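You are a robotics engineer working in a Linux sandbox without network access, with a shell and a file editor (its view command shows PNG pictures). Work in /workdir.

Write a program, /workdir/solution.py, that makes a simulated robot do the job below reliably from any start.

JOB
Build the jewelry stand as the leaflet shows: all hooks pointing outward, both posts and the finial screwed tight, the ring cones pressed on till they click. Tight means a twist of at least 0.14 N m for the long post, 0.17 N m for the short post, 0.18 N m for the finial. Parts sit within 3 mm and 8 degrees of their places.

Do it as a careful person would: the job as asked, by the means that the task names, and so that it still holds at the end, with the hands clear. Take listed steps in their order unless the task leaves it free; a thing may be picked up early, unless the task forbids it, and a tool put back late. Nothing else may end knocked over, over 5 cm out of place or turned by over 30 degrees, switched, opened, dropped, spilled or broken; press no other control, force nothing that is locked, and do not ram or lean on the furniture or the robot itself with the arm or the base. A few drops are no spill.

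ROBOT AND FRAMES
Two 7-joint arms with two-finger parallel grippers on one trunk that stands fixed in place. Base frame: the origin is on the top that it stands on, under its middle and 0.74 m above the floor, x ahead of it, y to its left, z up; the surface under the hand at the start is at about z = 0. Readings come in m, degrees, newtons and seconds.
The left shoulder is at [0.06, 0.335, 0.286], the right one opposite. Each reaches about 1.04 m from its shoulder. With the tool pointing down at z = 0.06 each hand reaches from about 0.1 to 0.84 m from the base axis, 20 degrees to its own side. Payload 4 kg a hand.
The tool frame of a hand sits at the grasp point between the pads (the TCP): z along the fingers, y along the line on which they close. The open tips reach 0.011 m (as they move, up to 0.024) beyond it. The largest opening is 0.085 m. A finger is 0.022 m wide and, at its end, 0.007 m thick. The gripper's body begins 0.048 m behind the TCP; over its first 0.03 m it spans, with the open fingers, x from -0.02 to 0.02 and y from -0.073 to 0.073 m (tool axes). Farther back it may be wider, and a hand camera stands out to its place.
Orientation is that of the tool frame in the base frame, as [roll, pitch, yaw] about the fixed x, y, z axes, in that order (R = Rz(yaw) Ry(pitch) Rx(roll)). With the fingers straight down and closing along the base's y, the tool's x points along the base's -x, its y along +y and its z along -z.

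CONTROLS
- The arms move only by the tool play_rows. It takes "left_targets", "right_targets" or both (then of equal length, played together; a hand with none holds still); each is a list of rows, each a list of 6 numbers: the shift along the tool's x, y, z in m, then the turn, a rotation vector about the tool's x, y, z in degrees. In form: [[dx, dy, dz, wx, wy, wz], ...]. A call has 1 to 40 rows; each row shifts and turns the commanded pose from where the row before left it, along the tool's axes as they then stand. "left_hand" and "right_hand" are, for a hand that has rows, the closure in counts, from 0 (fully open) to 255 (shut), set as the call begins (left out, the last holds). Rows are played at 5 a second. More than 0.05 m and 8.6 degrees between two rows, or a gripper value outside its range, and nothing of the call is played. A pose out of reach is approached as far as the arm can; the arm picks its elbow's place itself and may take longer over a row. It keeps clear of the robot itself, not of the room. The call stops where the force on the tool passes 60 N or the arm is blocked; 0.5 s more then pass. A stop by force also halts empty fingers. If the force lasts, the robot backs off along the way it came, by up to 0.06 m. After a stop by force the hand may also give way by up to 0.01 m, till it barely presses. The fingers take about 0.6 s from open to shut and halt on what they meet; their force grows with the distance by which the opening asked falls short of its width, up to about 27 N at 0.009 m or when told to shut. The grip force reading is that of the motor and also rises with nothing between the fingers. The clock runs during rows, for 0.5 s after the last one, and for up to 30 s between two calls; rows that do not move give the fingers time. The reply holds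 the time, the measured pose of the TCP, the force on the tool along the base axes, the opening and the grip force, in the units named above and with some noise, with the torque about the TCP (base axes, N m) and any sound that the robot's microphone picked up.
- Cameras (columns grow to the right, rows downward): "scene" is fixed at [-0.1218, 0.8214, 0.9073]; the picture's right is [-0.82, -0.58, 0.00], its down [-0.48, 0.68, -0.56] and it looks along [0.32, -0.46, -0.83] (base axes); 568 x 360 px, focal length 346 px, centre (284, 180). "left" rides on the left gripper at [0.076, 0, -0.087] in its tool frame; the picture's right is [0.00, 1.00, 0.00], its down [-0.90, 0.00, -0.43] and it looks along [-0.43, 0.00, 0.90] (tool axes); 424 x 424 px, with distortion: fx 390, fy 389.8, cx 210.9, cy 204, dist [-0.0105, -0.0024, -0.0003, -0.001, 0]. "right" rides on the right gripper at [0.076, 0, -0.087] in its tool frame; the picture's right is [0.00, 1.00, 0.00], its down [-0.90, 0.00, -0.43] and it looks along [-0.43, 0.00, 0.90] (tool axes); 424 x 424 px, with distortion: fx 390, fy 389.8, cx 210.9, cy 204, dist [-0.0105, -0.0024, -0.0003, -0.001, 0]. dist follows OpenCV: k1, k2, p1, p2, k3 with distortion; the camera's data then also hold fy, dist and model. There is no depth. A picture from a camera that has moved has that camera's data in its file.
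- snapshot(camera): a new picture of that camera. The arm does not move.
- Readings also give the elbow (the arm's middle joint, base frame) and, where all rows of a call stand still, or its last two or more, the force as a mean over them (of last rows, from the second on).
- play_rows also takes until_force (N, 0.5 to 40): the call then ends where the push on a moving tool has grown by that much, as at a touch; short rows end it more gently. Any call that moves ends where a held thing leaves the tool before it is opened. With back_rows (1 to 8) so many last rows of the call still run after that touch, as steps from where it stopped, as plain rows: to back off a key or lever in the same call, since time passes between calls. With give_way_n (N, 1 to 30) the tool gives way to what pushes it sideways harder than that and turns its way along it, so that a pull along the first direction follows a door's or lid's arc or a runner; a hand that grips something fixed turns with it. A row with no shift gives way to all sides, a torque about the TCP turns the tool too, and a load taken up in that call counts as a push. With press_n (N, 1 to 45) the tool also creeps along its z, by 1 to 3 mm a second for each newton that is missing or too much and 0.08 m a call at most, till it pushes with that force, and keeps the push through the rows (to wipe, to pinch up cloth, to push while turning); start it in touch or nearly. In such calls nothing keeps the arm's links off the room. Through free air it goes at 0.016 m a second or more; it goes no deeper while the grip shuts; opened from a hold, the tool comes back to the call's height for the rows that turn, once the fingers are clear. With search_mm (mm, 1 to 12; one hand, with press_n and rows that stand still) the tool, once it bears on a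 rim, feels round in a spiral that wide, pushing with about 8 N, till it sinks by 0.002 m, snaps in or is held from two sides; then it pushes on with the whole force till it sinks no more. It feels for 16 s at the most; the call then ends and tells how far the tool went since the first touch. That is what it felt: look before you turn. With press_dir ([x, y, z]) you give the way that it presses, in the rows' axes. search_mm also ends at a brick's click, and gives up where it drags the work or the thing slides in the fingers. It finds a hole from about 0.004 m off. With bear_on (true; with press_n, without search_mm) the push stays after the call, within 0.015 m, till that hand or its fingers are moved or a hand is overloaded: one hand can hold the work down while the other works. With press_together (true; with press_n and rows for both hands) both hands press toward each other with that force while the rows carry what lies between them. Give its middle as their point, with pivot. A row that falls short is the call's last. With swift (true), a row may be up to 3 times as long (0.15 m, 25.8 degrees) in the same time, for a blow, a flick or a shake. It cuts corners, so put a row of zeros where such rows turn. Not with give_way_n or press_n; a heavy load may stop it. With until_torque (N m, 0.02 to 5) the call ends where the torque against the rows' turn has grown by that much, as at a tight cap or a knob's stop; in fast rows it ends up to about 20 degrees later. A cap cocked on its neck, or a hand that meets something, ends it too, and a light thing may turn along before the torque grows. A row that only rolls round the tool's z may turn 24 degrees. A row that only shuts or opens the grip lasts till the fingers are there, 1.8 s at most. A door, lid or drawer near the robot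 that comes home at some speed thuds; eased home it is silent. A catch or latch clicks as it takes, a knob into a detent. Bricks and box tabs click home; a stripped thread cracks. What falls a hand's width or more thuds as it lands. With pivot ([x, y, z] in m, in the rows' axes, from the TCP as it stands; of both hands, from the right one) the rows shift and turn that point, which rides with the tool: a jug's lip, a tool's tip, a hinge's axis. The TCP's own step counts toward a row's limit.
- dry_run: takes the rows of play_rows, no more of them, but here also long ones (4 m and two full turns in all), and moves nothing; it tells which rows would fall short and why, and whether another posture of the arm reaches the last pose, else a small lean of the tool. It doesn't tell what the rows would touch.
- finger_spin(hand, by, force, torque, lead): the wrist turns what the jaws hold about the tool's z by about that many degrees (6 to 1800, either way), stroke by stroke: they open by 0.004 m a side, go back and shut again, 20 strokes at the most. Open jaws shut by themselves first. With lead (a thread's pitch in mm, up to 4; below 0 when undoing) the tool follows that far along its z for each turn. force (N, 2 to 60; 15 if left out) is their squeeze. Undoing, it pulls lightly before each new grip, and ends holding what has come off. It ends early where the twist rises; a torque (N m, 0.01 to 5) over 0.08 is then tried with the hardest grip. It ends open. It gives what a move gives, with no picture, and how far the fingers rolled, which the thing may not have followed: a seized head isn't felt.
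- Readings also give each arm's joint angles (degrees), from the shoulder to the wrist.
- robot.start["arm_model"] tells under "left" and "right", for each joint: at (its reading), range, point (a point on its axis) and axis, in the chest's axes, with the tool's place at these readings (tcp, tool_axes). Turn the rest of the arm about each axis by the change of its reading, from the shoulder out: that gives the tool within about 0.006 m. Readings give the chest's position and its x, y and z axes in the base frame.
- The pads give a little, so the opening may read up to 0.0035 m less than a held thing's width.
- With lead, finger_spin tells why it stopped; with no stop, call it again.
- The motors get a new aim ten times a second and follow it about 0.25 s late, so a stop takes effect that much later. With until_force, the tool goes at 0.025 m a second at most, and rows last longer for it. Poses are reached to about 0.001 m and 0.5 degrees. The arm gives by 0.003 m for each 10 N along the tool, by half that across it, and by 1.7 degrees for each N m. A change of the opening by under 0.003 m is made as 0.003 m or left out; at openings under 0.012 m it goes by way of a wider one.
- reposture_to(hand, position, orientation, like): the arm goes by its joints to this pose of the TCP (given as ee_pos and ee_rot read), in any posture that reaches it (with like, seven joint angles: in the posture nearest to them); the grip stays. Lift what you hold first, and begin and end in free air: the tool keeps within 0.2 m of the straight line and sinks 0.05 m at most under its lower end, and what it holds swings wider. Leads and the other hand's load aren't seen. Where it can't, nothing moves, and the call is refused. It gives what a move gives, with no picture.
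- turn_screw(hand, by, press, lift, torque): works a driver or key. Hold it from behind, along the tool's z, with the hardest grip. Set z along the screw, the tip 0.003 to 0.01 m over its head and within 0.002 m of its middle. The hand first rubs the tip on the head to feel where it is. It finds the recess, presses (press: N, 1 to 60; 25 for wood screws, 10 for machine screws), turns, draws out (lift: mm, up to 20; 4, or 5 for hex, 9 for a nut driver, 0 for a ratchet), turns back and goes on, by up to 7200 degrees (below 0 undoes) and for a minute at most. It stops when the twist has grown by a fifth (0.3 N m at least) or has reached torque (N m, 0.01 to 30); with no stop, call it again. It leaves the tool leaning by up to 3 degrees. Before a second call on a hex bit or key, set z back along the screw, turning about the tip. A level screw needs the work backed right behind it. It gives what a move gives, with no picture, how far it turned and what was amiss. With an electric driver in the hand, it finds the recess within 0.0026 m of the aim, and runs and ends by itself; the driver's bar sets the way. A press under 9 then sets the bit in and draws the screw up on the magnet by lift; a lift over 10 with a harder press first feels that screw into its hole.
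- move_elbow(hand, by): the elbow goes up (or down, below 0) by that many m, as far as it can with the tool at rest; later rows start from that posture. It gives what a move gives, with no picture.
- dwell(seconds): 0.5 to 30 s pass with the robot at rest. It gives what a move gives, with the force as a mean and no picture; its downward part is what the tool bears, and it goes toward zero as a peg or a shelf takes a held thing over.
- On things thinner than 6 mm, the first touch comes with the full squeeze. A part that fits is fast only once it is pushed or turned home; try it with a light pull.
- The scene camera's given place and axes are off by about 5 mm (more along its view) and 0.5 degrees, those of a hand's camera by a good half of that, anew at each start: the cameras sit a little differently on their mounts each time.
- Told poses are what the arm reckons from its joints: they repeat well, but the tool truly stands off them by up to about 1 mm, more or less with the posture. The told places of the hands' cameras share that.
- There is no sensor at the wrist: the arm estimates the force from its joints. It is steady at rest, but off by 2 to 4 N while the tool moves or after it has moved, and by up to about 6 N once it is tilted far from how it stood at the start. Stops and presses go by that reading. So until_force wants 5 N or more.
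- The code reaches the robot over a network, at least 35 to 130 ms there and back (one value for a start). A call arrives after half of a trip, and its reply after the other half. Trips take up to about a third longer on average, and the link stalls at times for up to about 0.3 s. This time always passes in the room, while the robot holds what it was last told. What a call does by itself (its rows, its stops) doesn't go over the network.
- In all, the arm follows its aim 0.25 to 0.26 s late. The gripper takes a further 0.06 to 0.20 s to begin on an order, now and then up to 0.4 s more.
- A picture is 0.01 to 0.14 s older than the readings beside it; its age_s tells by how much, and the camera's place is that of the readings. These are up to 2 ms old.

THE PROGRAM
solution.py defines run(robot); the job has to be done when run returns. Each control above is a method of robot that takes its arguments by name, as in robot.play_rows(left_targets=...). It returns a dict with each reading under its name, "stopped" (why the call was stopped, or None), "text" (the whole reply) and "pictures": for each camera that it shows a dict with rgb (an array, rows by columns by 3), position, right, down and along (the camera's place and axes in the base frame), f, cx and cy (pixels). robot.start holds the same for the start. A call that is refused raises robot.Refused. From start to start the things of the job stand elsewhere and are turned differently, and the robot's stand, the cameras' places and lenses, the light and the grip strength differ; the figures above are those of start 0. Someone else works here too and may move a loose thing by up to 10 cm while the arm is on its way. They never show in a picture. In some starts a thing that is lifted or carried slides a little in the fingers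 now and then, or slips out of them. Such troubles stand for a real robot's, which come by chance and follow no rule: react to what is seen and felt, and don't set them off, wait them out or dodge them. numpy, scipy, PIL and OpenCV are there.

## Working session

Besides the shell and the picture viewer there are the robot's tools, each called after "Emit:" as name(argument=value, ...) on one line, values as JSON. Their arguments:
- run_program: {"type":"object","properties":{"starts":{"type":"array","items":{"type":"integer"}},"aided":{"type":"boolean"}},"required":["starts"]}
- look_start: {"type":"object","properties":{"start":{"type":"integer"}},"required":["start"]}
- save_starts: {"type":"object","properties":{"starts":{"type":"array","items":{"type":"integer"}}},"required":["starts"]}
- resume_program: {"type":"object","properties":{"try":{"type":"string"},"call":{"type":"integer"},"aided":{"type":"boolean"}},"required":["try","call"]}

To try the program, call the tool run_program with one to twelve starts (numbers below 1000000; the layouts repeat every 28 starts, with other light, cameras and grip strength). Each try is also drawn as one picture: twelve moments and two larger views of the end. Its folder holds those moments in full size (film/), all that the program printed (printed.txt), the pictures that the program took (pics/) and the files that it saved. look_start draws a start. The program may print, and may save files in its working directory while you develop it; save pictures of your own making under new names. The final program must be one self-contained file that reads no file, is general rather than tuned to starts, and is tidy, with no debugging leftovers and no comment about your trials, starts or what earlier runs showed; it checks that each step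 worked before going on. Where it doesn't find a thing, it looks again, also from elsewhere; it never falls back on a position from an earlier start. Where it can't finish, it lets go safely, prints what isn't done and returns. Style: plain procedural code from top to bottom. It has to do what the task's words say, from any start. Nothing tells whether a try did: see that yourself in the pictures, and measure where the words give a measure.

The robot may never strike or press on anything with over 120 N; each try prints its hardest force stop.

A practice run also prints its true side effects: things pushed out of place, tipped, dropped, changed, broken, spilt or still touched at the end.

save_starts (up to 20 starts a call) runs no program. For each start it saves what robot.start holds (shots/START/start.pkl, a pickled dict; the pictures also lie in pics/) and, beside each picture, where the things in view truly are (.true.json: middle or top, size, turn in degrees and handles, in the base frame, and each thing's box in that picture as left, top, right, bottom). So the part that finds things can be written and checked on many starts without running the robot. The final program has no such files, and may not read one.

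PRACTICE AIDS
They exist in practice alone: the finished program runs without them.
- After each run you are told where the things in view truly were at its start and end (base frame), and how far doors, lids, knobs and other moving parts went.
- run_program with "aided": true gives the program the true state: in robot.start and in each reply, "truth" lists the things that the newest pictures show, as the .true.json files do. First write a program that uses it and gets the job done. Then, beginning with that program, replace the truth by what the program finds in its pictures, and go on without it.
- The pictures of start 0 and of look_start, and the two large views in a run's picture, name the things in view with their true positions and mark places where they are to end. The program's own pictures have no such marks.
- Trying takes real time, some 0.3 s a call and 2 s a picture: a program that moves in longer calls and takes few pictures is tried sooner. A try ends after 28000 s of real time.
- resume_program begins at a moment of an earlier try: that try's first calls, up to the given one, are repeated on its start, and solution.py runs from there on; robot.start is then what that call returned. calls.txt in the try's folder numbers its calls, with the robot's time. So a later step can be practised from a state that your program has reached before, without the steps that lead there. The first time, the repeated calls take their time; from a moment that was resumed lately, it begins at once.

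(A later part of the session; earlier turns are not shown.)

Emit:
run_program(starts=[2108,2136,2149,2130,2134,2142,2144,2151,2154,2155], aided=true)

```text
start 2108: the program ran to its end; ended at 2129 s after 771 calls; force stops 0; side effects: none; picture: runs/056_start2108/film.png
truly, at the start (base frame, m): marble slab middle [0.29, -0.25, 0.016], turned -90.0 degrees; earring dish middle [0.129, -0.09, 0.013], turned -11.0 degrees; two-sided mirror middle [0.346, -0.03, 0.041], turned -94.0 degrees; six-way hub middle [0.576, -0.48, 0.013], turned -87.0 degrees; long hook middle [0.166, -0.187, 0.007], turned 97.0 degrees; long hook middle [0.247, -0.473, 0.009], turned 61.0 degrees; long hook middle [0.515, -0.695, 0.007], turned 24.0 degrees; long hook middle [0.45, -0.391, 0.007], turned 76.0 degrees; four-way hub middle [0.461, -0.015, 0.013], turned -8.0 degrees; short hook middle [0.378, 0.154, 0.007], turned 157.0 degrees; short hook middle [0.153, 0.209, 0.007], turned 104.0 degrees; short hook middle [0.188, 0.112, 0.007], turned 55.0 degrees; short hook middle [0.128, -0.002, 0.007], turned 51.0 degrees; ring cone middle [0.158, -0.384, 0.008], turned -152.0 degrees; ring cone middle [0.412, -0.558, 0.008], turned 36.0 degrees; ring cone middle [0.42, -0.643, 0.008], turned -178.0 degrees
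truly, at the end (base frame, m): marble slab middle [0.29, -0.25, 0.016], turned -90.0 degrees; earring dish middle [0.263, -0.142, 0.031], turned -24.0 degrees; two-sided mirror middle [0.336, -0.15, 0.059], turned -90.0 degrees; six-way hub middle [0.29, -0.251, 0.101], turned -29.0 degrees; long hook middle [0.349, -0.282, 0.106], turned -28.0 degrees; long hook middle [0.288, -0.185, 0.108], turned 92.0 degrees; long hook middle [0.233, -0.285, 0.106], turned -148.0 degrees; long hook middle [0.292, -0.317, 0.106], turned -88.0 degrees; long hook middle [0.233, -0.219, 0.108], turned 151.0 degrees; long hook middle [0.346, -0.216, 0.108], turned 31.0 degrees; four-way hub middle [0.29, -0.25, 0.167], turned -4.0 degrees; short hook middle [0.294, -0.194, 0.174], turned 86.0 degrees; short hook middle [0.286, -0.305, 0.174], turned -94.0 degrees; short hook middle [0.345, -0.254, 0.174], turned -4.0 degrees; short hook middle [0.234, -0.246, 0.174], turned 176.0 degrees; ring cone middle [0.25, -0.34, 0.047], turned 64.0 degrees
[] 2129 2879 207 MB

start 2136: the program ran to its end; ended at 2218 s after 843 calls; force stops 0; side effects: none; picture: runs/056_start2136/film.png
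truly, at the start (base frame, m): marble slab middle [0.29, -0.25, 0.016], turned -90.0 degrees; earring dish middle [0.129, -0.09, 0.013], turned -11.0 degrees; two-sided mirror middle [0.346, -0.03, 0.041], turned -94.0 degrees; six-way hub middle [0.576, -0.48, 0.013], turned -87.0 degrees; long hook middle [0.166, -0.187, 0.007], turned 97.0 degrees; long hook middle [0.247, -0.473, 0.009], turned 61.0 degrees; long hook middle [0.515, -0.695, 0.007], turned 24.0 degrees; long hook middle [0.45, -0.391, 0.007], turned 76.0 degrees; four-way hub middle [0.461, -0.015, 0.013], turned -8.0 degrees; short hook middle [0.378, 0.154, 0.007], turned 157.0 degrees; short hook middle [0.153, 0.209, 0.007], turned 104.0 degrees; short hook middle [0.188, 0.112, 0.007], turned 55.0 degrees; short hook middle [0.128, -0.002, 0.007], turned 51.0 degrees; ring cone middle [0.158, -0.384, 0.008], turned -152.0 degrees; ring cone middle [0.412, -0.558, 0.008], turned 36.0 degrees; ring cone middle [0.42, -0.643, 0.008], turned -178.0 degrees
truly, at the end (base frame, m): marble slab middle [0.266, -0.222, 0.016], turned -90.0 degrees; earring dish middle [0.24, -0.113, 0.032], turned -41.0 degrees; two-sided mirror middle [0.311, -0.122, 0.059], turned -90.0 degrees; six-way hub middle [0.267, -0.222, 0.101], turned -30.0 degrees; long hook middle [0.209, -0.19, 0.108], turned 151.0 degrees; long hook middle [0.266, -0.156, 0.108], turned 90.0 degrees; long hook middle [0.325, -0.189, 0.106], turned 30.0 degrees; long hook middle [0.209, -0.255, 0.106], turned -150.0 degrees; long hook middle [0.324, -0.255, 0.108], turned -30.0 degrees; long hook middle [0.266, -0.288, 0.108], turned -92.0 degrees; four-way hub middle [0.266, -0.221, 0.167], turned -3.0 degrees; short hook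 middle [0.27, -0.166, 0.174], turned 87.0 degrees; short hook middle [0.211, -0.219, 0.174], turned 177.0 degrees; short hook middle [0.263, -0.277, 0.174], turned -95.0 degrees; short hook middle [0.322, -0.225, 0.174], turned -4.0 degrees; ring cone middle [0.225, -0.311, 0.047], turned -19.0 degrees
[] 2218 2992 196 MB

start 2149: the program ran to its end; ended at 2333 s after 844 calls; force stops 0; side effects: none; picture: runs/056_start2149/film.png
truly, at the start (base frame, m): marble slab middle [0.214, -0.065, 0.016], turned 94.0 degrees; earring dish middle [0.498, 0.268, 0.013], turned 134.0 degrees; two-sided mirror middle [0.353, 0.101, 0.041], turned -78.0 degrees; six-way hub middle [0.551, -0.439, 0.013], turned -108.0 degrees; long hook middle [0.265, -0.262, 0.007], turned 11.0 degrees; long hook middle [0.203, -0.463, 0.007], turned -6.0 degrees; long hook middle [0.296, -0.56, 0.007], turned 97.0 degrees; long hook middle [0.244, -0.653, 0.007], turned 172.0 degrees; long hook middle [0.406, -0.476, 0.007], turned 120.0 degrees; long hook middle [0.165, -0.31, 0.007], turned -157.0 degrees; four-way hub middle [0.448, -0.071, 0.013], turned -49.0 degrees; short hook middle [0.402, 0.175, 0.007], turned 179.0 degrees; short hook middle [0.268, 0.414, 0.007], turned -96.0 degrees; short hook middle [0.478, 0.182, 0.007], turned 52.0 degrees; short hook middle [0.21, 0.288, 0.007], turned 11.0 degrees; ring cone middle [0.426, -0.376, 0.008], turned 141.0 degrees
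truly, at the end (base frame, m): marble slab middle [0.214, -0.065, 0.016], turned 94.0 degrees; earring dish middle [0.249, -0.171, 0.031], turned 88.0 degrees; six-way hub middle [0.214, -0.065, 0.101], turned -26.0 degrees; long hook middle [0.218, -0.132, 0.106], turned -86.0 degrees; long hook middle [0.274, -0.095, 0.106], turned -26.0 degrees; four-way hub middle [0.214, -0.065, 0.167], turned -86.0 degrees; short hook middle [0.218, -0.121, 0.174], turned -86.0 degrees; short hook middle [0.269, -0.061, 0.174], turned 3.0 degrees; short hook middle [0.158, -0.07, 0.174], turned -175.0 degrees; long post middle [0.214, -0.065, 0.072], turned -32.0 degrees; finial middle [0.214, -0.065, 0.199], turned -95.0 degrees
[] 2333 3094 198 MB

start 2130: the program ran to its end; ended at 1372 s after 515 calls; force stops 0; side effects: none; picture: runs/056_start2130/film.png
truly, at the start (base frame, m): marble slab middle [0.285, -0.148, 0.016], turned -90.0 degrees; earring dish middle [0.146, 0.033, 0.013], turned -146.0 degrees; two-sided mirror middle [0.318, 0.07, 0.041], turned -101.0 degrees; six-way hub middle [0.495, -0.368, 0.013], turned -84.0 degrees; long hook middle [0.125, -0.125, 0.007], turned 32.0 degrees; long hook middle [0.442, -0.141, 0.007], turned 123.0 degrees; long hook middle [0.136, -0.2, 0.007], turned -9.0 degrees; long hook middle [0.512, -0.481, 0.007], turned -128.0 degrees; long hook middle [0.161, -0.376, 0.007], turned -158.0 degrees; four-way hub middle [0.5, 0.172, 0.013], turned 76.0 degrees; short hook middle [0.233, 0.136, 0.008], turned 73.0 degrees; short hook middle [0.071, 0.149, 0.007], turned 61.0 degrees; ring cone middle [0.406, -0.273, 0.008], turned 98.0 degrees; ring cone middle [0.149, -0.344, 0.008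], turned -69.0 degrees; ring cone middle [0.246, -0.554, 0.008], turned -38.0 degrees; long post middle [0.482, -0.217, 0.054], turned -85.0 degrees
truly, at the end (base frame, m): marble slab middle [0.285, -0.148, 0.016], turned -90.0 degrees; earring dish middle [0.257, -0.04, 0.031], turned -72.0 degrees; two-sided mirror middle [0.331, -0.047, 0.059], turned -90.0 degrees; six-way hub middle [0.495, -0.368, 0.013], turned -84.0 degrees; long hook middle [0.125, -0.125, 0.007], turned 32.0 degrees; long hook middle [0.442, -0.141, 0.007], turned 123.0 degrees; long hook middle [0.136, -0.2, 0.007], turned -9.0 degrees; long hook middle [0.172, -0.574, 0.007], turned -71.0 degrees; long hook middle [0.512, -0.481, 0.007], turned -128.0 degrees; long hook middle [0.141, -0.347, 0.017], turned -160.0 degrees; four-way hub middle [0.5, 0.172, 0.013], turned 76.0 degrees; short hook middle [0.351, 0.216, 0.007], turned 142.0 degrees; short hook middle [0.155, 0.308, 0.007], turned 79.0 degrees; short hook middle [0.233, 0.136, 0.008], turned 73.0 degrees; short hook middle [0.071, 0.149, 0.007], turned 61.0 degrees; ring cone middle [0.245, -0.238, 0.047], turned -78.0 degrees
['cone'] 1372 1849 197 MB

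start 2134: the program ran to its end; ended at 2313 s after 909 calls; force stops 0; side effects: none; picture: runs/056_start2134/film.png
truly, at the start (base frame, m): marble slab middle [0.29, 0.05, 0.016], turned -90.0 degrees; two-sided mirror middle [0.351, 0.276, 0.041], turned -94.0 degrees; six-way hub middle [0.47, -0.325, 0.013], turned 99.0 degrees; long hook middle [0.435, 0.105, 0.007], turned -33.0 degrees; long hook middle [0.418, 0.016, 0.007], turned 148.0 degrees; long hook middle [0.484, -0.141, 0.007], turned 121.0 degrees; long hook middle [0.17, -0.366, 0.007], turned -73.0 degrees; long hook middle [0.149, -0.266, 0.007], turned 62.0 degrees; four-way hub middle [0.458, 0.221, 0.013], turned -152.0 degrees; short hook middle [0.428, 0.356, 0.007], turned 89.0 degrees; short hook middle [0.584, 0.374, 0.007], turned -165.0 degrees; short hook middle [0.466, 0.423, 0.007], turned 172.0 degrees; ring cone middle [0.249, -0.177, 0.008], turned -80.0 degrees; ring cone middle [0.263, -0.447, 0.008], turned 81.0 degrees; ring cone middle [0.253, -0.311, 0.008], turned -72.0 degrees; long post middle [0.408, -0.118, 0.054], turned -95.0 degrees
truly, at the end (base frame, m): marble slab middle [0.29, 0.05, 0.016], turned -90.0 degrees; earring dish middle [0.262, 0.158, 0.031], turned -177.0 degrees; two-sided mirror middle [0.335, 0.15, 0.059], turned -90.0 degrees; six-way hub middle [0.29, 0.05, 0.101], turned 151.0 degrees; long hook middle [0.348, 0.017, 0.106], turned -29.0 degrees; long hook middle [0.289, 0.116, 0.106], turned 91.0 degrees; long hook middle [0.233, 0.082, 0.108], turned 149.0 degrees; long hook middle [0.348, 0.083, 0.106], turned 31.0 degrees; long hook middle [0.233, 0.017, 0.108], turned -150.0 degrees; long hook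 middle [0.291, -0.016, 0.108], turned -90.0 degrees; four-way hub middle [0.29, 0.05, 0.167], turned 177.0 degrees; short hook middle [0.287, -0.006, 0.174], turned -93.0 degrees; short hook middle [0.346, 0.046, 0.174], turned -4.0 degrees; short hook middle [0.293, 0.105, 0.174], turned 87.0 degrees; short hook middle [0.234, 0.052, 0.174], turned 176.0 degrees; ring cone middle [0.29, -0.075, 0.047], turned -41.0 degrees
[] 2312 3094 198 MB

start 2142: the program ran to its end; ended at 2412 s after 905 calls; force stops 0; side effects: none; picture: runs/056_start2142/film.png
truly, at the start (base frame, m): marble slab middle [0.304, -0.148, 0.016], turned -89.0 degrees; earring dish middle [0.101, -0.107, 0.013], turned -95.0 degrees; two-sided mirror middle [0.34, 0.059, 0.041], turned -85.0 degrees; six-way hub middle [0.463, -0.356, 0.013], turned -93.0 degrees; long hook middle [0.446, -0.507, 0.007], turned 173.0 degrees; long hook middle [0.181, -0.025, 0.007], turned 165.0 degrees; long hook middle [0.024, -0.192, 0.007], turned 40.0 degrees; long hook middle [0.237, -0.511, 0.009], turned -102.0 degrees; long hook middle [0.401, -0.587, 0.007], turned 68.0 degrees; long hook middle [0.156, -0.433, 0.007], turned 90.0 degrees; short hook middle [0.144, 0.066, 0.007], turned 158.0 degrees; short hook middle [0.485, 0.152, 0.007], turned -143.0 degrees; short hook middle [0.176, -0.143, 0.007], turned -159.0 degrees; short hook middle [0.082, 0.067, 0.007], turned 173.0 degrees; ring cone middle [0.37, -0.366, 0.008], turned 56.0 degrees; ring cone middle [0.246, -0.589, 0.008], turned -34.0 degrees
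truly, at the end (base frame, m): marble slab middle [0.302, -0.147, 0.016], turned -90.0 degrees; earring dish middle [0.274, -0.04, 0.031], turned -23.0 degrees; two-sided mirror middle [0.348, -0.047, 0.059], turned -90.0 degrees; six-way hub middle [0.302, -0.147, 0.101], turned -31.0 degrees; long hook middle [0.3, -0.213, 0.108], turned -92.0 degrees; long hook middle [0.304, -0.081, 0.108], turned 87.0 degrees; long hook middle [0.246, -0.113, 0.108], turned 149.0 degrees; long hook middle [0.36, -0.116, 0.108], turned 29.0 degrees; long hook middle [0.244, -0.179, 0.108], turned -151.0 degrees; long hook middle [0.359, -0.182, 0.108], turned -32.0 degrees; four-way hub middle [0.302, -0.147, 0.167], turned 177.0 degrees; short hook middle [0.3, -0.203, 0.174], turned -92.0 degrees; short hook middle [0.305, -0.091, 0.174], turned 89.0 degrees; short hook middle [0.358, -0.15, 0.174], turned -2.0 degrees; short hook middle [0.246, -0.144, 0.174], turned 176.0 degrees; ring cone middle [0.303, -0.272, 0.047], turned 81.0 degrees
[] 2412 3235 190 MB

start 2144: the program ran to its end; ended at 2222 s after 863 calls; force stops 0; side effects: none; picture: runs/056_start2144/film.png
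truly, at the start (base frame, m): marble slab middle [0.29, -0.05, 0.016], turned -90.0 degrees; earring dish middle [0.507, -0.047, 0.013], turned -170.0 degrees; six-way hub middle [0.526, -0.377, 0.013], turned 91.0 degrees; long hook middle [0.269, -0.248, 0.007], turned 89.0 degrees; long hook middle [0.283, -0.528, 0.007], turned 180.0 degrees; long hook middle [0.474, -0.15, 0.007], turned -92.0 degrees; long hook middle [0.095, -0.426, 0.007], turned -96.0 degrees; long hook middle [0.228, -0.599, 0.007], turned -136.0 degrees; long hook middle [0.435, -0.539, 0.007], turned -32.0 degrees; four-way hub middle [0.489, 0.193, 0.013], turned -95.0 degrees; short hook middle [0.207, 0.358, 0.007], turned -138.0 degrees; short hook middle [0.385, 0.205, 0.007], turned -114.0 degrees; short hook middle [0.483, 0.07, 0.007], turned -106.0 degrees; ring cone middle [0.183, -0.276, 0.008], turned -126.0 degrees; ring cone middle [0.405, -0.256, 0.008], turned -149.0 degrees; ring cone middle [0.383, -0.353, 0.008], turned -93.0 degrees
truly, at the end (base frame, m): marble slab middle [0.29, -0.05, 0.016], turned -90.0 degrees; earring dish middle [0.262, 0.058, 0.031], turned -178.0 degrees; six-way hub middle [0.29, -0.05, 0.101], turned 150.0 degrees; long hook middle [0.232, -0.016, 0.106], turned 150.0 degrees; long hook middle [0.233, -0.083, 0.108], turned -150.0 degrees; long hook middle [0.347, -0.082, 0.108], turned -30.0 degrees; long hook middle [0.291, -0.115, 0.108], turned -90.0 degrees; four-way hub middle [0.29, -0.05, 0.167], turned -178.0 degrees; short hook middle [0.293, -0.106, 0.174], turned -87.0 degrees; short hook middle [0.346, -0.048, 0.174], turned 3.0 degrees; short hook middle [0.288, 0.006, 0.174], turned 93.0 degrees; short hook middle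 [0.235, -0.052, 0.174], turned -178.0 degrees; ring cone middle [0.33, -0.14, 0.047], turned 125.0 degrees; ring cone middle [0.25, -0.14, 0.047], turned 8.0 degrees; ring cone middle [0.29, -0.175, 0.047], turned 81.0 degrees; long post middle [0.29, -0.05, 0.072], turned -78.0 degrees
[] 2222 3051 194 MB

start 2151: the program ran to its end; ended at 921 s after 352 calls; force stops 9, the hardest at 173 N; side effects: jt rest on the floor; jt mirror on the floor; jt holder short was pushed out of place; jt holder long was pushed out of place; picture: runs/056_start2151/film.png
truly, at the start (base frame, m): marble slab middle [0.254, 0.061, 0.016], turned 90.0 degrees; earring dish middle [0.438, 0.144, 0.013], turned -113.0 degrees; two-sided mirror middle [0.383, 0.24, 0.041], turned -84.0 degrees; six-way hub middle [0.508, -0.289, 0.013], turned -7.0 degrees; long hook middle [0.371, -0.505, 0.007], turned 124.0 degrees; long hook middle [0.434, 0.05, 0.007], turned -56.0 degrees; long hook middle [0.401, -0.266, 0.007], turned 133.0 degrees; four-way hub middle [0.553, 0.321, 0.013], turned 121.0 degrees; ring cone middle [0.373, -0.065, 0.008], turned -115.0 degrees; ring cone middle [0.369, -0.375, 0.008], turned 94.0 degrees; ring cone middle [0.257, -0.294, 0.008], turned -91.0 degrees; long post middle [0.367, 0.037, 0.054], turned -78.0 degrees; finial middle [0.469, -0.069, 0.014], turned 7.0 degrees; leaflet middle [0.634, 0.019, 0.133], turned -89.0 degrees; mirror holder middle [0.383, 0.24, 0.007], turned -84.0 degrees; long hook holder middle [0.315, -0.26, 0.01], turned -90.0 degrees
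truly, at the end (base frame, m): marble slab middle [0.177, -0.288, 0.016], turned 89.0 degrees; earring dish middle [0.305, -0.161, 0.013], turned 77.0 degrees; two-sided mirror middle [-0.397, 0.248, -0.736], turned 52.0 degrees; six-way hub middle [0.508, -0.289, 0.013], turned -7.0 degrees; long hook middle [0.219, -0.453, 0.005], turned -173.0 degrees; long hook middle [0.163, -0.447, 0.007], turned 19.0 degrees; ring cone middle [0.319, -0.447, 0.008], turned 14.0 degrees; long post middle [0.384, -0.169, 0.013], turned 61.0 degrees
['mirror'] 921 1275 257 MB

start 2154: the program ran to its end; ended at 2221 s after 804 calls; force stops 0; side effects: none; picture: runs/056_start2154/film.png
truly, at the start (base frame, m): marble slab middle [0.248, -0.248, 0.016], turned -94.0 degrees; earring dish middle [0.451, 0.101, 0.013], turned 2.0 degrees; two-sided mirror middle [0.323, -0.037, 0.041], turned -104.0 degrees; six-way hub middle [0.452, -0.44, 0.013], turned -86.0 degrees; long hook middle [0.19, -0.752, 0.007], turned -97.0 degrees; long hook middle [0.471, -0.634, 0.007], turned -57.0 degrees; long hook middle [0.474, -0.544, 0.007], turned -132.0 degrees; long hook middle [0.209, -0.46, 0.007], turned -132.0 degrees; long hook middle [0.352, -0.577, 0.007], turned 79.0 degrees; long hook middle [0.095, -0.614, 0.007], turned 162.0 degrees; four-way hub middle [0.45, -0.027, 0.013], turned -82.0 degrees; short hook middle [0.378, 0.299, 0.007], turned -153.0 degrees; short hook middle [0.247, -0.028, 0.007], turned -176.0 degrees; ring cone middle [0.267, -0.741, 0.008], turned -45.0 degrees; ring cone middle [0.411, -0.765, 0.008], turned -89.0 degrees; ring cone middle [0.59, -0.506, 0.008], turned -48.0 degrees
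truly, at the end (base frame, m): marble slab middle [0.248, -0.248, 0.016], turned -94.0 degrees; earring dish middle [0.229, -0.137, 0.031], turned -33.0 degrees; two-sided mirror middle [0.301, -0.151, 0.059], turned -94.0 degrees; six-way hub middle [0.249, -0.248, 0.101], turned -34.0 degrees; long hook middle [0.308, -0.219, 0.108], turned 25.0 degrees; long hook middle [0.189, -0.276, 0.108], turned -155.0 degrees; long hook middle [0.303, -0.286, 0.108], turned -37.0 degrees; long hook middle [0.195, -0.21, 0.108], turned 143.0 degrees; long hook middle [0.243, -0.313, 0.108], turned -97.0 degrees; four-way hub middle [0.249, -0.247, 0.167], turned -95.0 degrees; short hook middle [0.244, -0.303, 0.174], turned -96.0 degrees; short hook middle [0.304, -0.253, 0.174], turned -7.0 degrees; short hook middle [0.193, -0.243, 0.174], turned 177.0 degrees; ring cone middle [0.282, -0.34, 0.047], turned 61.0 degrees; ring cone middle [0.239, -0.372, 0.047], turned 35.0 degrees; ring cone middle [0.202, -0.334, 0.047], turned -45.0 degrees
[] 2221 3013 186 MB

start 2155: the program ran to its end; ended at 2162 s after 792 calls; force stops 0; side effects: none; picture: runs/056_start2155/film.png
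truly, at the start (base frame, m): marble slab middle [0.29, -0.05, 0.016], turned -90.0 degrees; two-sided mirror middle [0.326, 0.167, 0.041], turned -105.0 degrees; six-way hub middle [0.534, -0.445, 0.013], turned -19.0 degrees; long hook middle [0.389, -0.323, 0.007], turned 0.0 degrees; long hook middle [0.383, -0.457, 0.007], turned 118.0 degrees; long hook middle [0.562, -0.323, 0.007], turned -81.0 degrees; long hook middle [0.432, -0.576, 0.007], turned -171.0 degrees; long hook middle [0.197, -0.335, 0.007], turned 20.0 degrees; long hook middle [0.172, -0.467, 0.007], turned 14.0 degrees; four-way hub middle [0.447, 0.223, 0.013], turned -90.0 degrees; short hook middle [0.347, 0.394, 0.007], turned 56.0 degrees; short hook middle [0.558, 0.314, 0.007], turned -33.0 degrees; short hook middle [0.478, 0.327, 0.007], turned 175.0 degrees; short hook middle [0.458, 0.026, 0.007], turned -23.0 degrees; ring cone middle [0.491, -0.149, 0.008], turned -63.0 degrees; ring cone middle [0.404, -0.21, 0.008], turned 81.0 degrees
truly, at the end (base frame, m): marble slab middle [0.29, -0.05, 0.016], turned -90.0 degrees; earring dish middle [0.262, 0.058, 0.031], turned -173.0 degrees; two-sided mirror middle [0.337, 0.051, 0.059], turned -90.0 degrees; six-way hub middle [0.291, -0.05, 0.101], turned 29.0 degrees; long hook middle [0.234, -0.015, 0.106], turned 149.0 degrees; long hook middle [0.233, -0.082, 0.108], turned -151.0 degrees; long hook middle [0.289, -0.117, 0.106], turned -91.0 degrees; long hook middle [0.348, -0.085, 0.106], turned -31.0 degrees; long hook middle [0.292, 0.016, 0.108], turned 89.0 degrees; long hook middle [0.349, -0.018, 0.106], turned 29.0 degrees; four-way hub middle [0.29, -0.05, 0.167], turned -88.0 degrees; short hook middle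 [0.291, -0.106, 0.174], turned -90.0 degrees; short hook middle [0.289, 0.006, 0.174], turned 90.0 degrees; short hook middle [0.346, -0.049, 0.174], turned 2.0 degrees; short hook middle [0.234, -0.052, 0.174], turned -178.0 degrees; ring cone middle [0.25, -0.14, 0.047], turned -65.0 degrees
[] 2162 2974 190 MB
```

```bash
cd /workdir; head -75 runs/056_start2151/log.txt | cut -c1-230
```

```text
    4.6   #1 repost r  [0.2345, -0.6323, 0.5096] F [-1.0, -1.2, 1.6] w 0.0853 5.0 
    9.0   #2 repost l  [0.4045, 0.5411, 0.3527] F [1.0, -0.7, -1.6] w 0.0853 5.0 
   13.2   #3 repost l  [0.0596, 0.668, 0.4477] F [0.5, 0.2, -1.3] w 0.0853 4.0 
   13.2   #4 picture 1 left
   16.8   #5 repost l  [0.3524, 0.499, 0.4482] F [-0.6, 0.4, -2.9] w 0.0853 1.0 
   16.8   #6 picture 2 left
   19.7   #7 repost l  [0.3864, 0.242, 0.4477] F [2.3, -2.3, -3.1] w 0.0853 1.0 
   19.7   #8 picture 3 left
   22.3   #9 repost l  [0.1847, 0.2052, 0.4091] F [1.2, -1.4, -0.9] w 0.0853 2.0 
   22.3   #10 picture 4 left
   27.2   #11 repost l  [0.2388, 0.5206, 0.4229] F [0.3, -1.7, -2.3] w 0.0853 1.0 
   31.7   #12 repost l  [-0.1789, 0.5687, 0.4476] F [-3.5, 0.0, -2.0] w 0.0853 5.0 
   31.7   #13 picture 5 left
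   35.1   #14 repost l  [0.1981, 0.8426, 0.493] F [-3.2, -0.5, -1.4] w 0.0853 1.0 
   35.1   #15 picture 6 left
   38.0   #16 repost l  [-0.1088, 0.6227, 0.4475] F [-2.1, 2.0, -0.1] w 0.0853 4.0 
   38.0   #17 picture 7 left
   40.4   #18 repost l  [-0.0646, 0.4547, 0.4094] F [-3.5, 1.6, -1.1] w 0.0853 4.0 
   40.4   #19 picture 8 left
   43.3   #20 repost l  [0.0639, 0.6827, 0.4622] F [-2.5, -1.9, -3.4] w 0.0853 2.0 
   46.2   #21 repost l  [0.4363, 0.7054, 0.4933] F [-1.0, -0.4, -1.4] w 0.0853 1.0 
   46.2   #22 picture 9 left
   49.8   #23 repost l  [0.5727, 0.1924, 0.4935] F [0.5, -2.4, -2.6] w 0.0853 4.0 
   49.8   #24 picture 10 left
   54.0   #25 repost l  [0.0595, 0.1534, 0.4096] F [-0.2, -2.4, 0.4] w 0.0853 3.0 
   54.0   #26 picture 11 left
   56.8   #27 repost l  [-0.0648, 0.2055, 0.4092] F [2.1, -2.1, -1.4] w 0.0853 5.0 
   56.8   #28 picture 12 left
   60.9   #29 repost l  [0.2293, 0.0374, 0.4479] F [-0.1, -3.5, -2.6] w 0.0853 2.0 
   60.9   #30 picture 13 left
   64.4   #31 repost l  [0.5901, 0.3307, 0.4931] F [-1.1, -0.3, -2.0] w 0.0853 1.0 
   64.4   #32 picture 14 left
   67.8   #33 repost l  [0.371, 0.7591, 0.4929] F [-0.2, -1.1, -2.2] w 0.0853 8.0 
   71.0   #34 repost l  [-0.0784, 0.8421, 0.4934] F [-0.5, 0.7, -2.7] w 0.0853 4.0 
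   71.0   #35 picture 15 left
   73.9   #36 repost l  [0.3259, 0.7895, 0.493] F [-2.3, 0.0, -2.1] w 0.0853 5.0 
   73.9   #37 picture 16 left
   79.8   #38 repost l  [-0.3706, 0.6222, 0.2779] F [0.7, 0.6, -0.9] w 0.0853 3.0 
   79.8   #39 picture 17 left
   81.2   #40 play_r l {'hand': 106} [-0.3707, 0.6222, 0.2783] F [0.1, 0.1, -0.3] w 0.0491  
   81.2   #41 picture 18 left
   82.5   #42 play_r l {'hand': 210} [-0.3707, 0.6222, 0.2782] F [0.0, 0.2, -0.3] w 0.0151  
   82.5   #43 picture 19 left
   84.0   #44 play_r l {'hand': 0} [-0.3707, 0.6221, 0.2781] F [0.1, 0.1, -0.3] w 0.0853  
   87.3   #45 repost l  [-0.2446, 0.6164, 0.2788] F [0.2, -0.3, -1.3] w 0.0853 1.0 
   87.3   #46 picture 20 left
   88.6   #47 play_r l {'hand': 106} [-0.2447, 0.6164, 0.2787] F [0.2, -0.3, -1.3] w 0.0491  
   88.6   #48 picture 21 left
   89.8   #49 play_r l {'hand': 210} [-0.2447, 0.6164, 0.2787] F [0.2, -0.4, -1.3] w 0.0151  
   89.8   #50 picture 22 left
   91.7   #51 play_r l {'hand': 0} [-0.2448, 0.6164, 0.2787] F [0.2, -0.3, -1.3] w 0.0848  
   94.1   #52 repost l  [-0.2734, 0.7653, 0.2778] F [-0.4, -1.7, -1.0] w 0.0848 2.0 
   94.1   #53 picture 23 left
   95.3   #54 play_r l {'hand': 106} [-0.2734, 0.7652, 0.278] F [-0.4, -1.6, -0.9] w 0.0499  
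   95.3   #55 picture 24 left
   96.6   #56 play_r l {'hand': 210} [-0.2734, 0.7652, 0.2788] F [0.0, -1.7, -1.1] w 0.0151  
   96.6   #57 picture 25 left
   98.1   #58 play_r l {'hand': 0} [-0.2734, 0.7651, 0.2787] F [-0.1, -1.7, -1.1] w 0.0853  
  102.2   #59 repost l  [0.2351, 0.6323, 0.5093] F [0.1, -0.2, -3.1] w 0.0853 4.0 
  107.6   #60 repost r  [0.2282, -0.6229, 0.4479] F [-0.5, -0.6, 2.3] w 0.0853 1.0 
  107.6   #61 picture 26 right
  110.5   #62 repost r  [-0.028, -0.6568, 0.4475] F [-1.1, -0.3, 0.4] w 0.0853 3.0 
  110.5   #63 picture 27 right
  115.3   #64 repost r  [0.3862, -0.4173, 0.4473] F [0.9, -0.3, 4.2] w 0.0853 0.0 
  115.3   #65 picture 28 right
  120.1   #66 repost r  [0.0139, -0.5, 0.4092] F [-0.4, -0.2, 1.2] w 0.0853 4.0 
  120.1   #67 picture 29 right
  122.6   #68 repost r  [-0.1796, -0.5693, 0.4476] F [-2.3, -0.4, 0.3] w 0.0853 4.0 
  122.6   #69 picture 30 right
  124.0   #70 repost r  [-0.1088, -0.6231, 0.4477] F [-1.4, -0.3, 0.3] w 0.0853 0.0 
  124.0   #71 picture 31 right
  127.7   #72 repost r  [0.3256, -0.7899, 0.4934] F [-1.1, 0.2, 1.4] w 0.0853 2.0 
  127.7   #73 picture 32 right
  131.3   #74 repost r  [0.5909, -0.3299, 0.4933] F [1.0, -0.4, 2.9] w 0.0853 5.0 
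  131.3   #75 picture 33 right
```

View /workdir/runs/056_start2151/film.png

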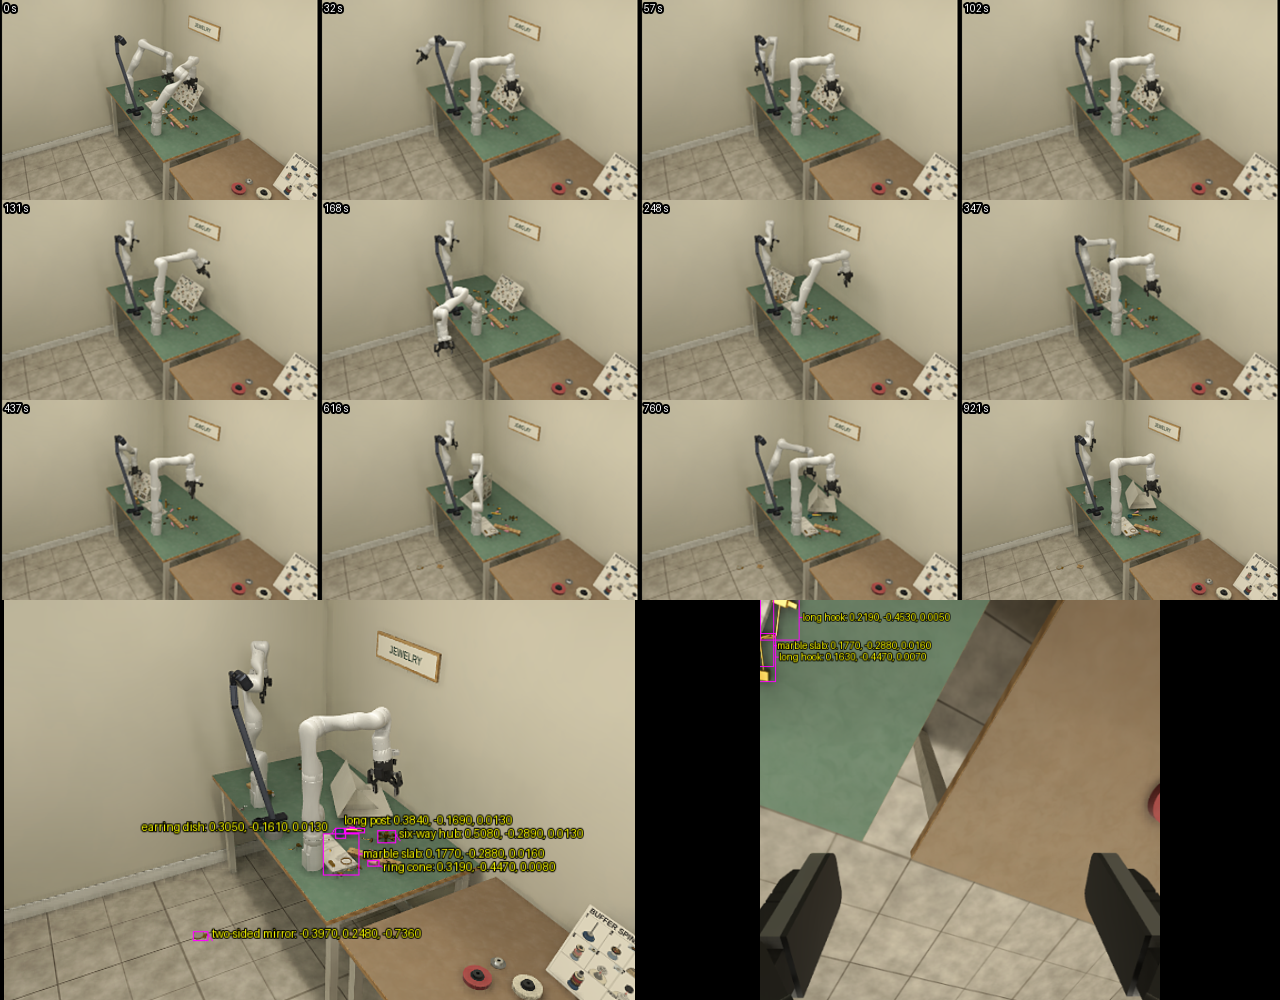

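```bash
cd /workdir && cat src/c_pictures.py | head -130; sed -n 1,100p src/d_room.py; ls runs/056_start2151/pics | head -8; ls shots | wc -l; ls shots | tr '\n' ' '
```

```text
# ---------------------------------------------------------------- pictures

def ramp(values, low, high):
    return np.clip((values - low) / (high - low), 0, 1).astype(np.float32)


def disc(radius):
    return cv2.getStructuringElement(cv2.MORPH_ELLIPSE, (2 * int(radius) + 1,) * 2)


def tidy(mask, radius):
    """A mask without its specks and thin streaks."""
    return cv2.morphologyEx(mask.astype(np.uint8), cv2.MORPH_OPEN, disc(max(1, radius)))


def table_tint(camera, tint, light):
    """The table's tint and brightness in this camera: those of the greenest large area seen lately."""
    smooth = cv2.blur(tint, (9, 9))
    green = -smooth.mean(2) * (light > 25) * (np.abs(smooth[..., 0] - smooth[..., 1]) < 0.35)
    level = np.percentile(green, 93)
    chosen = np.abs(green - level) < 0.04
    if (level > 0.11 and chosen.mean() > 0.15) or camera not in state["table tint"]:
        middle = np.median(smooth[chosen], 0) if level > 0.11 else np.array([-0.2, -0.17])
        chosen = np.linalg.norm(smooth - middle, axis=2) < 0.06
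        state["table tint"][camera] = (np.median(smooth[chosen], 0), np.median(light[chosen])) if chosen.any() else (middle, 100)
    return state["table tint"][camera]


def told_eye(picture):
    return make_pose(picture["position"], Rotation.from_matrix(np.array([picture["right"], picture["down"], picture["along"]]).T).as_matrix())


def make_view(camera, picture, width=None):
    """A straightened picture with its camera and, for each colour of the job, every pixel's share of it."""
    lens = np.array([[picture["f"], 0, picture["cx"]], [0, picture.get("fy", picture["f"]), picture["cy"]], [0, 0, 1]])
    rgb = cv2.undistort(np.array(picture["rgb"], np.uint8), lens, np.array(picture.get("dist", np.zeros(5)))).astype(np.float32)
    soft = cv2.GaussianBlur(rgb, (0, 0), 0.7) + 3
    tint = np.log(soft[..., [0, 2]] / soft[..., 1:2])
    middle, level = table_tint(camera, tint, soft[..., 1])
    red, blue, light = tint[..., 0] - middle[0], tint[..., 1] - middle[1], soft[..., 1] / level
    view = {"shot": (camera, picture, width), "rgb": rgb, "lens": lens, "width": width, "light": light, "oddities": [],
            "shades": np.log(rgb + 0.25 * level),
            "table": ramp(np.hypot(red, blue), 0.14, 0.07),
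            "brass": ramp(blue, -0.1, -0.4) * ramp(-blue - 0.8 * red, -0.06, 0.08),
            "wood": ramp(red, 0.22, 0.32) * ramp(blue, 0.0, -0.08) * ramp(-blue - 0.8 * red, 0.08, -0.04),
            "pink": ramp(red, 0.24, 0.4) * ramp(blue, -0.05, 0.05),
            "teal": ramp(red, -0.06, -0.22),
            "marble": ramp(red, 0.04, 0.14) * ramp(blue, -0.16, -0.04) * ramp(red, 0.42, 0.32),
            "finger": ramp(red, 0.04, 0.16) * ramp(blue, -0.3, -0.1) * ramp(light, 1.7, 1.3)}
    aim_view(view, camera, told_eye(picture))
    size = 0.001 * lens[0, 0] / picture["position"][2]
    pale = tidy(sum(view[colour] for colour in ("table", "wood", "brass", "pink", "teal")) < 0.5, 2 * size)
    view["pale"] = tidy(cv2.morphologyEx(tidy(pale, 6 * size), cv2.MORPH_CLOSE, disc(7 * size)), 22 * size)
    view["pale"] = cv2.dilate(view["pale"], disc(11 * size)) & pale | view["pale"]
    others = view["pale"] | tidy(view["wood"] > 0.5, 3 * size) | tidy(view["pink"] + view["teal"] > 0.5, 2 * size)
    silver = ramp(np.hypot(np.maximum(red, 0), blue), 0.06, 0.17) * (1 - cv2.dilate(others, disc(3)))
    view["metal"] = np.maximum(view["brass"], silver * (1 - cv2.dilate(view["slab"], disc(4))))
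    return view


def views_of(shots):
    """The views of some earlier pictures, by what is known now; one at a time, as they take much memory."""
    return (make_view(*shot) for shot in shots)


def aim_view(view, camera, told):
    """Sets a view's camera from the calibration, and marks the slab's pixels and those that the fingers leave free."""
    view["eye"] = told @ state["mount error"].get(camera, np.eye(4))
    view["free"] = np.ones(view["rgb"].shape[:2], np.uint8)
    if view["width"] is not None:
        view["tool"] = told @ inverse(state["mount"][camera])
        fingers = silhouette(view, placed(pads(view["width"]) + finger_links(view["width"]), view["tool"]))
        view["free"] = 1 - cv2.dilate(fingers, disc(3 if camera in state["mount error"] else 20))
    view["slab"] = silhouette(view, placed(SHAPE["slab"], state["slab"]["pose"]) if state["slab"] else [])


def project(view, points):
    local = (points - view["eye"][:3, 3]) @ view["eye"][:3, :3]
    return local[:, :2] / np.maximum(local[:, 2:], 0.01) * np.diag(view["lens"])[:2] + view["lens"][:2, 2]


def back_project(view, pixels, height):
    """Where the rays through some pixels meet a level plane."""
    pixels = np.atleast_2d(pixels)
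    rays = np.c_[(pixels - view["lens"][:2, 2]) / np.diag(view["lens"])[:2], np.ones(len(pixels))] @ view["eye"][:3, :3].T
    return view["eye"][:3, 3] + rays * (height - view["eye"][2, 3]) / np.minimum(rays[:, 2:], -0.01)


def paint(outlines, size):
    mask = np.zeros(size, np.uint8)
    for outline in outlines:
        cv2.fillConvexPoly(mask, cv2.convexHull(np.round(outline.clip(-9000, 9000) * 16).astype(np.int32)), 1, shift=4)
    return mask


def silhouette(view, solids):
    return paint([project(view, solid) for solid in solids], view["free"].shape)


def pick_pixels(image, pixels):
    """The values of an image at whole pixels, and zero outside it."""
    column, row = np.round(pixels).astype(int).T
    inside = (column >= 0) & (column < image.shape[1]) & (row >= 0) & (row < image.shape[0])
    return np.where(inside, image[row.clip(0, image.shape[0] - 1), column.clip(0, image.shape[1] - 1)], 0)


def sample(image, pixels):
    return cv2.remap(image, pixels.astype(np.float32), None, cv2.INTER_LINEAR, borderMode=cv2.BORDER_REPLICATE)


def contour(view, solids, free):
    """Points along the outline that some solids show in a view, with their pixels, outward normals and the share in sight."""
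    flats, points, normals = [project(view, solid) for solid in solids], [], []
    for solid, flat in zip(solids, flats):
        first = cv2.convexHull(flat.astype(np.float32), returnPoints=False).ravel()
        second = np.roll(first, -1)
        sides = flat[second] - flat[first]
        lengths = np.linalg.norm(sides, axis=1) + 1e-9
        ends = np.r_[0, np.cumsum(lengths)]
        along = np.linspace(0, ends[-1], int(np.clip(ends[-1] / 2, 4, 400)) + 2)[1:-1]
        side = np.searchsorted(ends, along) - 1
        part = ((along - ends[side]) / lengths[side])[:, None]
        points.append(solid[first[side]] * (1 - part) + solid[second[side]] * part)
        normals.append(sides[side, ::-1] * [1, -1] / lengths[side, None])
    points, normals = np.vstack(points), np.vstack(normals)
    pixels = project(view, points)
    covered = paint([2 * flat + 0.5 for flat in flats], 2 * np.array(free.shape))
    outer = sum(pick_pixels(covered, 2 * (pixels + step * normals) + 0.5) for step in (1.2, 3)) == 0


# ---------------------------------------------------------------- the room: table edges, the leaflet and low clutter

def grid(step, *heights):
    return np.stack(np.meshgrid(np.arange(-0.4, 1.1, step), np.arange(-1.2, 1.2, step), heights), -1).reshape(-1, 3)


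def balls(points, radius):
    return np.c_[points, np.full(len(points), radius)]


def column(start, end, radius):
    return balls(np.linspace(start, end, 24), radius)


ROBOT_BODY = np.vstack([balls(skin([lathe((0, 50), (45, 50)), block(-100, 67, -27, 27, 45, 106)], 0.008), 0.004),
                        column((0, 0, 0.1), (-0.25, 0, 0.8), 0.035),
                        *[column(SHOULDER[hand] * [1, 1, 0], SHOULDER[hand], 0.05) for hand in HANDS]])
FEET = cKDTree([(0, 0), SHOULDER["left"][:2], SHOULDER["right"][:2]])
FINE_GRID = grid(0.004, 0.001)
WITHIN_REACH = np.array([cell for cell in grid(0.02, 0) if 0.06 < FEET.query(cell[:2])[0] < 0.8])


def bare_table(view):
    return tidy((view["table"] > 0.5) & view["free"], 4)


def widen_table(view):
    """Adds what a view shows of the table to its known outline. Past the outline there may be a wall, except behind the robot."""
    shown = back_project(view, np.argwhere(bare_table(view)[::3, ::3])[:, ::-1] * 3.0, 0)[:, :2]
    points = np.vstack([state["table"], shown[np.linalg.norm(shown, axis=1) < 1.5]])
    hull = ConvexHull(points)
    state["table"], state["edges"] = points[hull.vertices], hull.equations
    state["walls"] = hull.equations[hull.equations[:, 0] > -0.6]


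def inside(points, edges):
    """How far some points lie inside the nearest of some edges."""
    return -(points[:, :2] @ edges[:, :2].T + edges[:, 2]).max(1)


def leeway(points):
    """How far inside the table's edges a part would stay if it fell from some points and bounced."""
    return inside(points, state["edges"]) - 0.5 * points[:, 2]


def map_leaflet(views):
    """Places the leaflet, as an obstacle, on the large patch of the table that is always hidden by something pale."""
    cells, slab = grid(0.01, 0), state["slab"]["pose"]
    local = np.abs(apply(inverse(slab), cells))
    cells = cells[(inside(cells, state["edges"]) > 0.03) & (local[:, :2] > [0.17, 0.09]).any(1) & (local.max(1) < 0.55)]
    hidden, bare = np.zeros((2, len(cells)), bool)
    for view in views:
        hidden |= pick_pixels(view["free"] & view["pale"], project(view, cells)) > 0
        bare |= pick_pixels(view["free"] & ~cv2.dilate(view["pale"], disc(1)), project(view, cells)) > 0
    cells = cells[hidden & ~bare & (FEET.query(cells[:, :2])[0] > 0.14)]
    crowd = cKDTree(cells).query_ball_point(cells, 0.12, return_length=True)
    if len(cells) == 0 or crowd.max() < 150:
        return
    core = cells[crowd > 0.8 * crowd.max()].mean(0)
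    cells, options = cells[np.linalg.norm(cells - core, axis=1) < 0.28], []
    for yaw in heading(core - slab[:3, 3]) + np.arange(-50, 50):
        local = apply(turn("z", -yaw), cells)
        front = np.percentile(local[:, 0], 1.5)
        foot = local[local[:, 0] < front + 0.03, 1]
        options.append((len(foot), turn("z", yaw) @ shift(front, np.median(foot))))
    pose = max(options, key=lambda option: option[0])[1]
    pose = fit([(view, "marble", LEAFLET, view["free"]) for view in views], pose, (10, 10, 0.1, 0.1, 0.1, 3), reaches=(16, 10, 5))[0]
    state["leaflet"] = apply(pose, skin(LEAFLET, 0.012))


def map_clutter(view):
    """Notes where a view shows something low on the table that is not a known part, such as a rack."""
    known = silhouette(view, [solid for thing in state["things"] for solid in placed(SHAPE[thing["kind"]], thing["pose"])])
    coloured = (sum(view[colour] for colour in ("wood", "metal", "pink", "teal")) > 0.5) & ~cv2.dilate(known, disc(5))
    stray = tidy(coloured, 2) | tidy(view["wood"] > 0.5, 3)
    near = np.flatnonzero(np.abs(FINE_GRID[:, :2] - view["eye"][:2, 3]).max(1) < 0.45)
    on_slab = (np.abs(apply(inverse(state["slab"]["pose"]), FINE_GRID[near])[:, :2]) < [0.15, 0.07]).all(1)
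    near = near[(inside(FINE_GRID[near], state["edges"]) > 0.02) & ~on_slab]
    low, high = project(view, FINE_GRID[near]), project(view, FINE_GRID[near] + [0, 0, 0.013])
    usable = view["free"] & ~view["pale"] & (stray | ~known)
    shown = (pick_pixels(usable, low) > 0) & (pick_pixels(usable, high) > 0)
    state["clutter"][near[shown]] = (pick_pixels(stray, low) & pick_pixels(stray, high))[shown]


def obstacles(without=None):
    """Everything to keep clear of but the arms, as points with a radius."""
    clutter = FINE_GRID[state["clutter"]]
    groups = [balls(state["leaflet"], 0.006), balls(clutter + [0, 0, 0.008], 0.002), balls(clutter + [0, 0, 0.016], 0.002)]
    groups += [balls(apply(thing["pose"], SKIN[thing["kind"]]), 0.0005) for thing in state["things"]
               if thing is not without and thing is not state["held"]]
    return np.vstack([ROBOT_BODY, *groups])


def with_other_arm(points, hand, joints=None):
    """Adds the other arm to some obstacles: in a given posture, or else parked."""
    other = OTHER[hand]
    elbow, wrist, tool = arm_chain(other, state["rest"][other] if joints is None else joints)
    return np.vstack([points, column(SHOULDER[other], elbow, 0.07), column(elbow, wrist, 0.055), column(wrist, tool[:3, 3], 0.1)])
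000_left.json
000_left.png
000_right.json
000_right.png
000_scene.json
000_scene.png
005_left.json
005_left.png
109
0 1 10 1000 1001 1002 1003 1004 1005 1006 1007 1008 1009 1010 1011 1012 1013 1014 1015 1016 1017 1018 1019 1020 1021 1022 1023 1024 1025 1026 1027 1028 1029 1030 1031 1032 1033 1034 1035 1036 1037 1038 1039 1040 1041 1042 1043 1044 1045 1046 1047 1048 1049 1050 1051 1052 1053 1054 1055 1056 1057 1058 1059 1060 1061 1062 1063 1064 1065 1066 1067 1068 1069 1070 1071 1072 1073 1074 1075 1076 1077 1078 1079 11 12 13 14 15 16 17 18 19 2 20 21 22 23 24 25 26 27 3 4 5 6 65 7 8 9 
```

Emit:
save_starts(starts=[2151,2108,2130,3000,3001,3002,3003,3004,3005,3006,3007,3008,3009,3010,3011,3012,3013,3014,3015,3016])

```text
shots/2151: start.pkl, pics/000_scene.true.json, pics/000_right.true.json, pics/000_left.true.json
shots/2108: start.pkl, pics/000_scene.true.json, pics/000_right.true.json, pics/000_left.true.json
shots/2130: start.pkl, pics/000_scene.true.json, pics/000_right.true.json, pics/000_left.true.json
shots/3000: start.pkl, pics/000_scene.true.json, pics/000_right.true.json, pics/000_left.true.json
shots/3001: start.pkl, pics/000_scene.true.json, pics/000_right.true.json, pics/000_left.true.json
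shots/3002: start.pkl, pics/000_scene.true.json, pics/000_right.true.json, pics/000_left.true.json
shots/3003: start.pkl, pics/000_scene.true.json, pics/000_right.true.json, pics/000_left.true.json
shots/3004: start.pkl, pics/000_scene.true.json, pics/000_right.true.json, pics/000_left.true.json
shots/3005: start.pkl, pics/000_scene.true.json, pics/000_right.true.json, pics/000_left.true.json
shots/3006: start.pkl, pics/000_scene.true.json, pics/000_right.true.json, pics/000_left.true.json
shots/3007: start.pkl, pics/000_scene.true.json, pics/000_right.true.json, pics/000_left.true.json
shots/3008: start.pkl, pics/000_scene.true.json, pics/000_right.true.json, pics/000_left.true.json
shots/3009: start.pkl, pics/000_scene.true.json, pics/000_right.true.json, pics/000_left.true.json
shots/3010: start.pkl, pics/000_scene.true.json, pics/000_right.true.json, pics/000_left.true.json
shots/3011: start.pkl, pics/000_scene.true.json, pics/000_right.true.json, pics/000_left.true.json
shots/3012: start.pkl, pics/000_scene.true.json, pics/000_right.true.json, pics/000_left.true.json
shots/3013: start.pkl, pics/000_scene.true.json, pics/000_right.true.json, pics/000_left.true.json
shots/3014: start.pkl, pics/000_scene.true.json, pics/000_right.true.json, pics/000_left.true.json
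shots/3015: start.pkl, pics/000_scene.true.json, pics/000_right.true.json, pics/000_left.true.json
shots/3016: start.pkl, pics/000_scene.true.json, pics/000_right.true.json, pics/000_left.true.json
```

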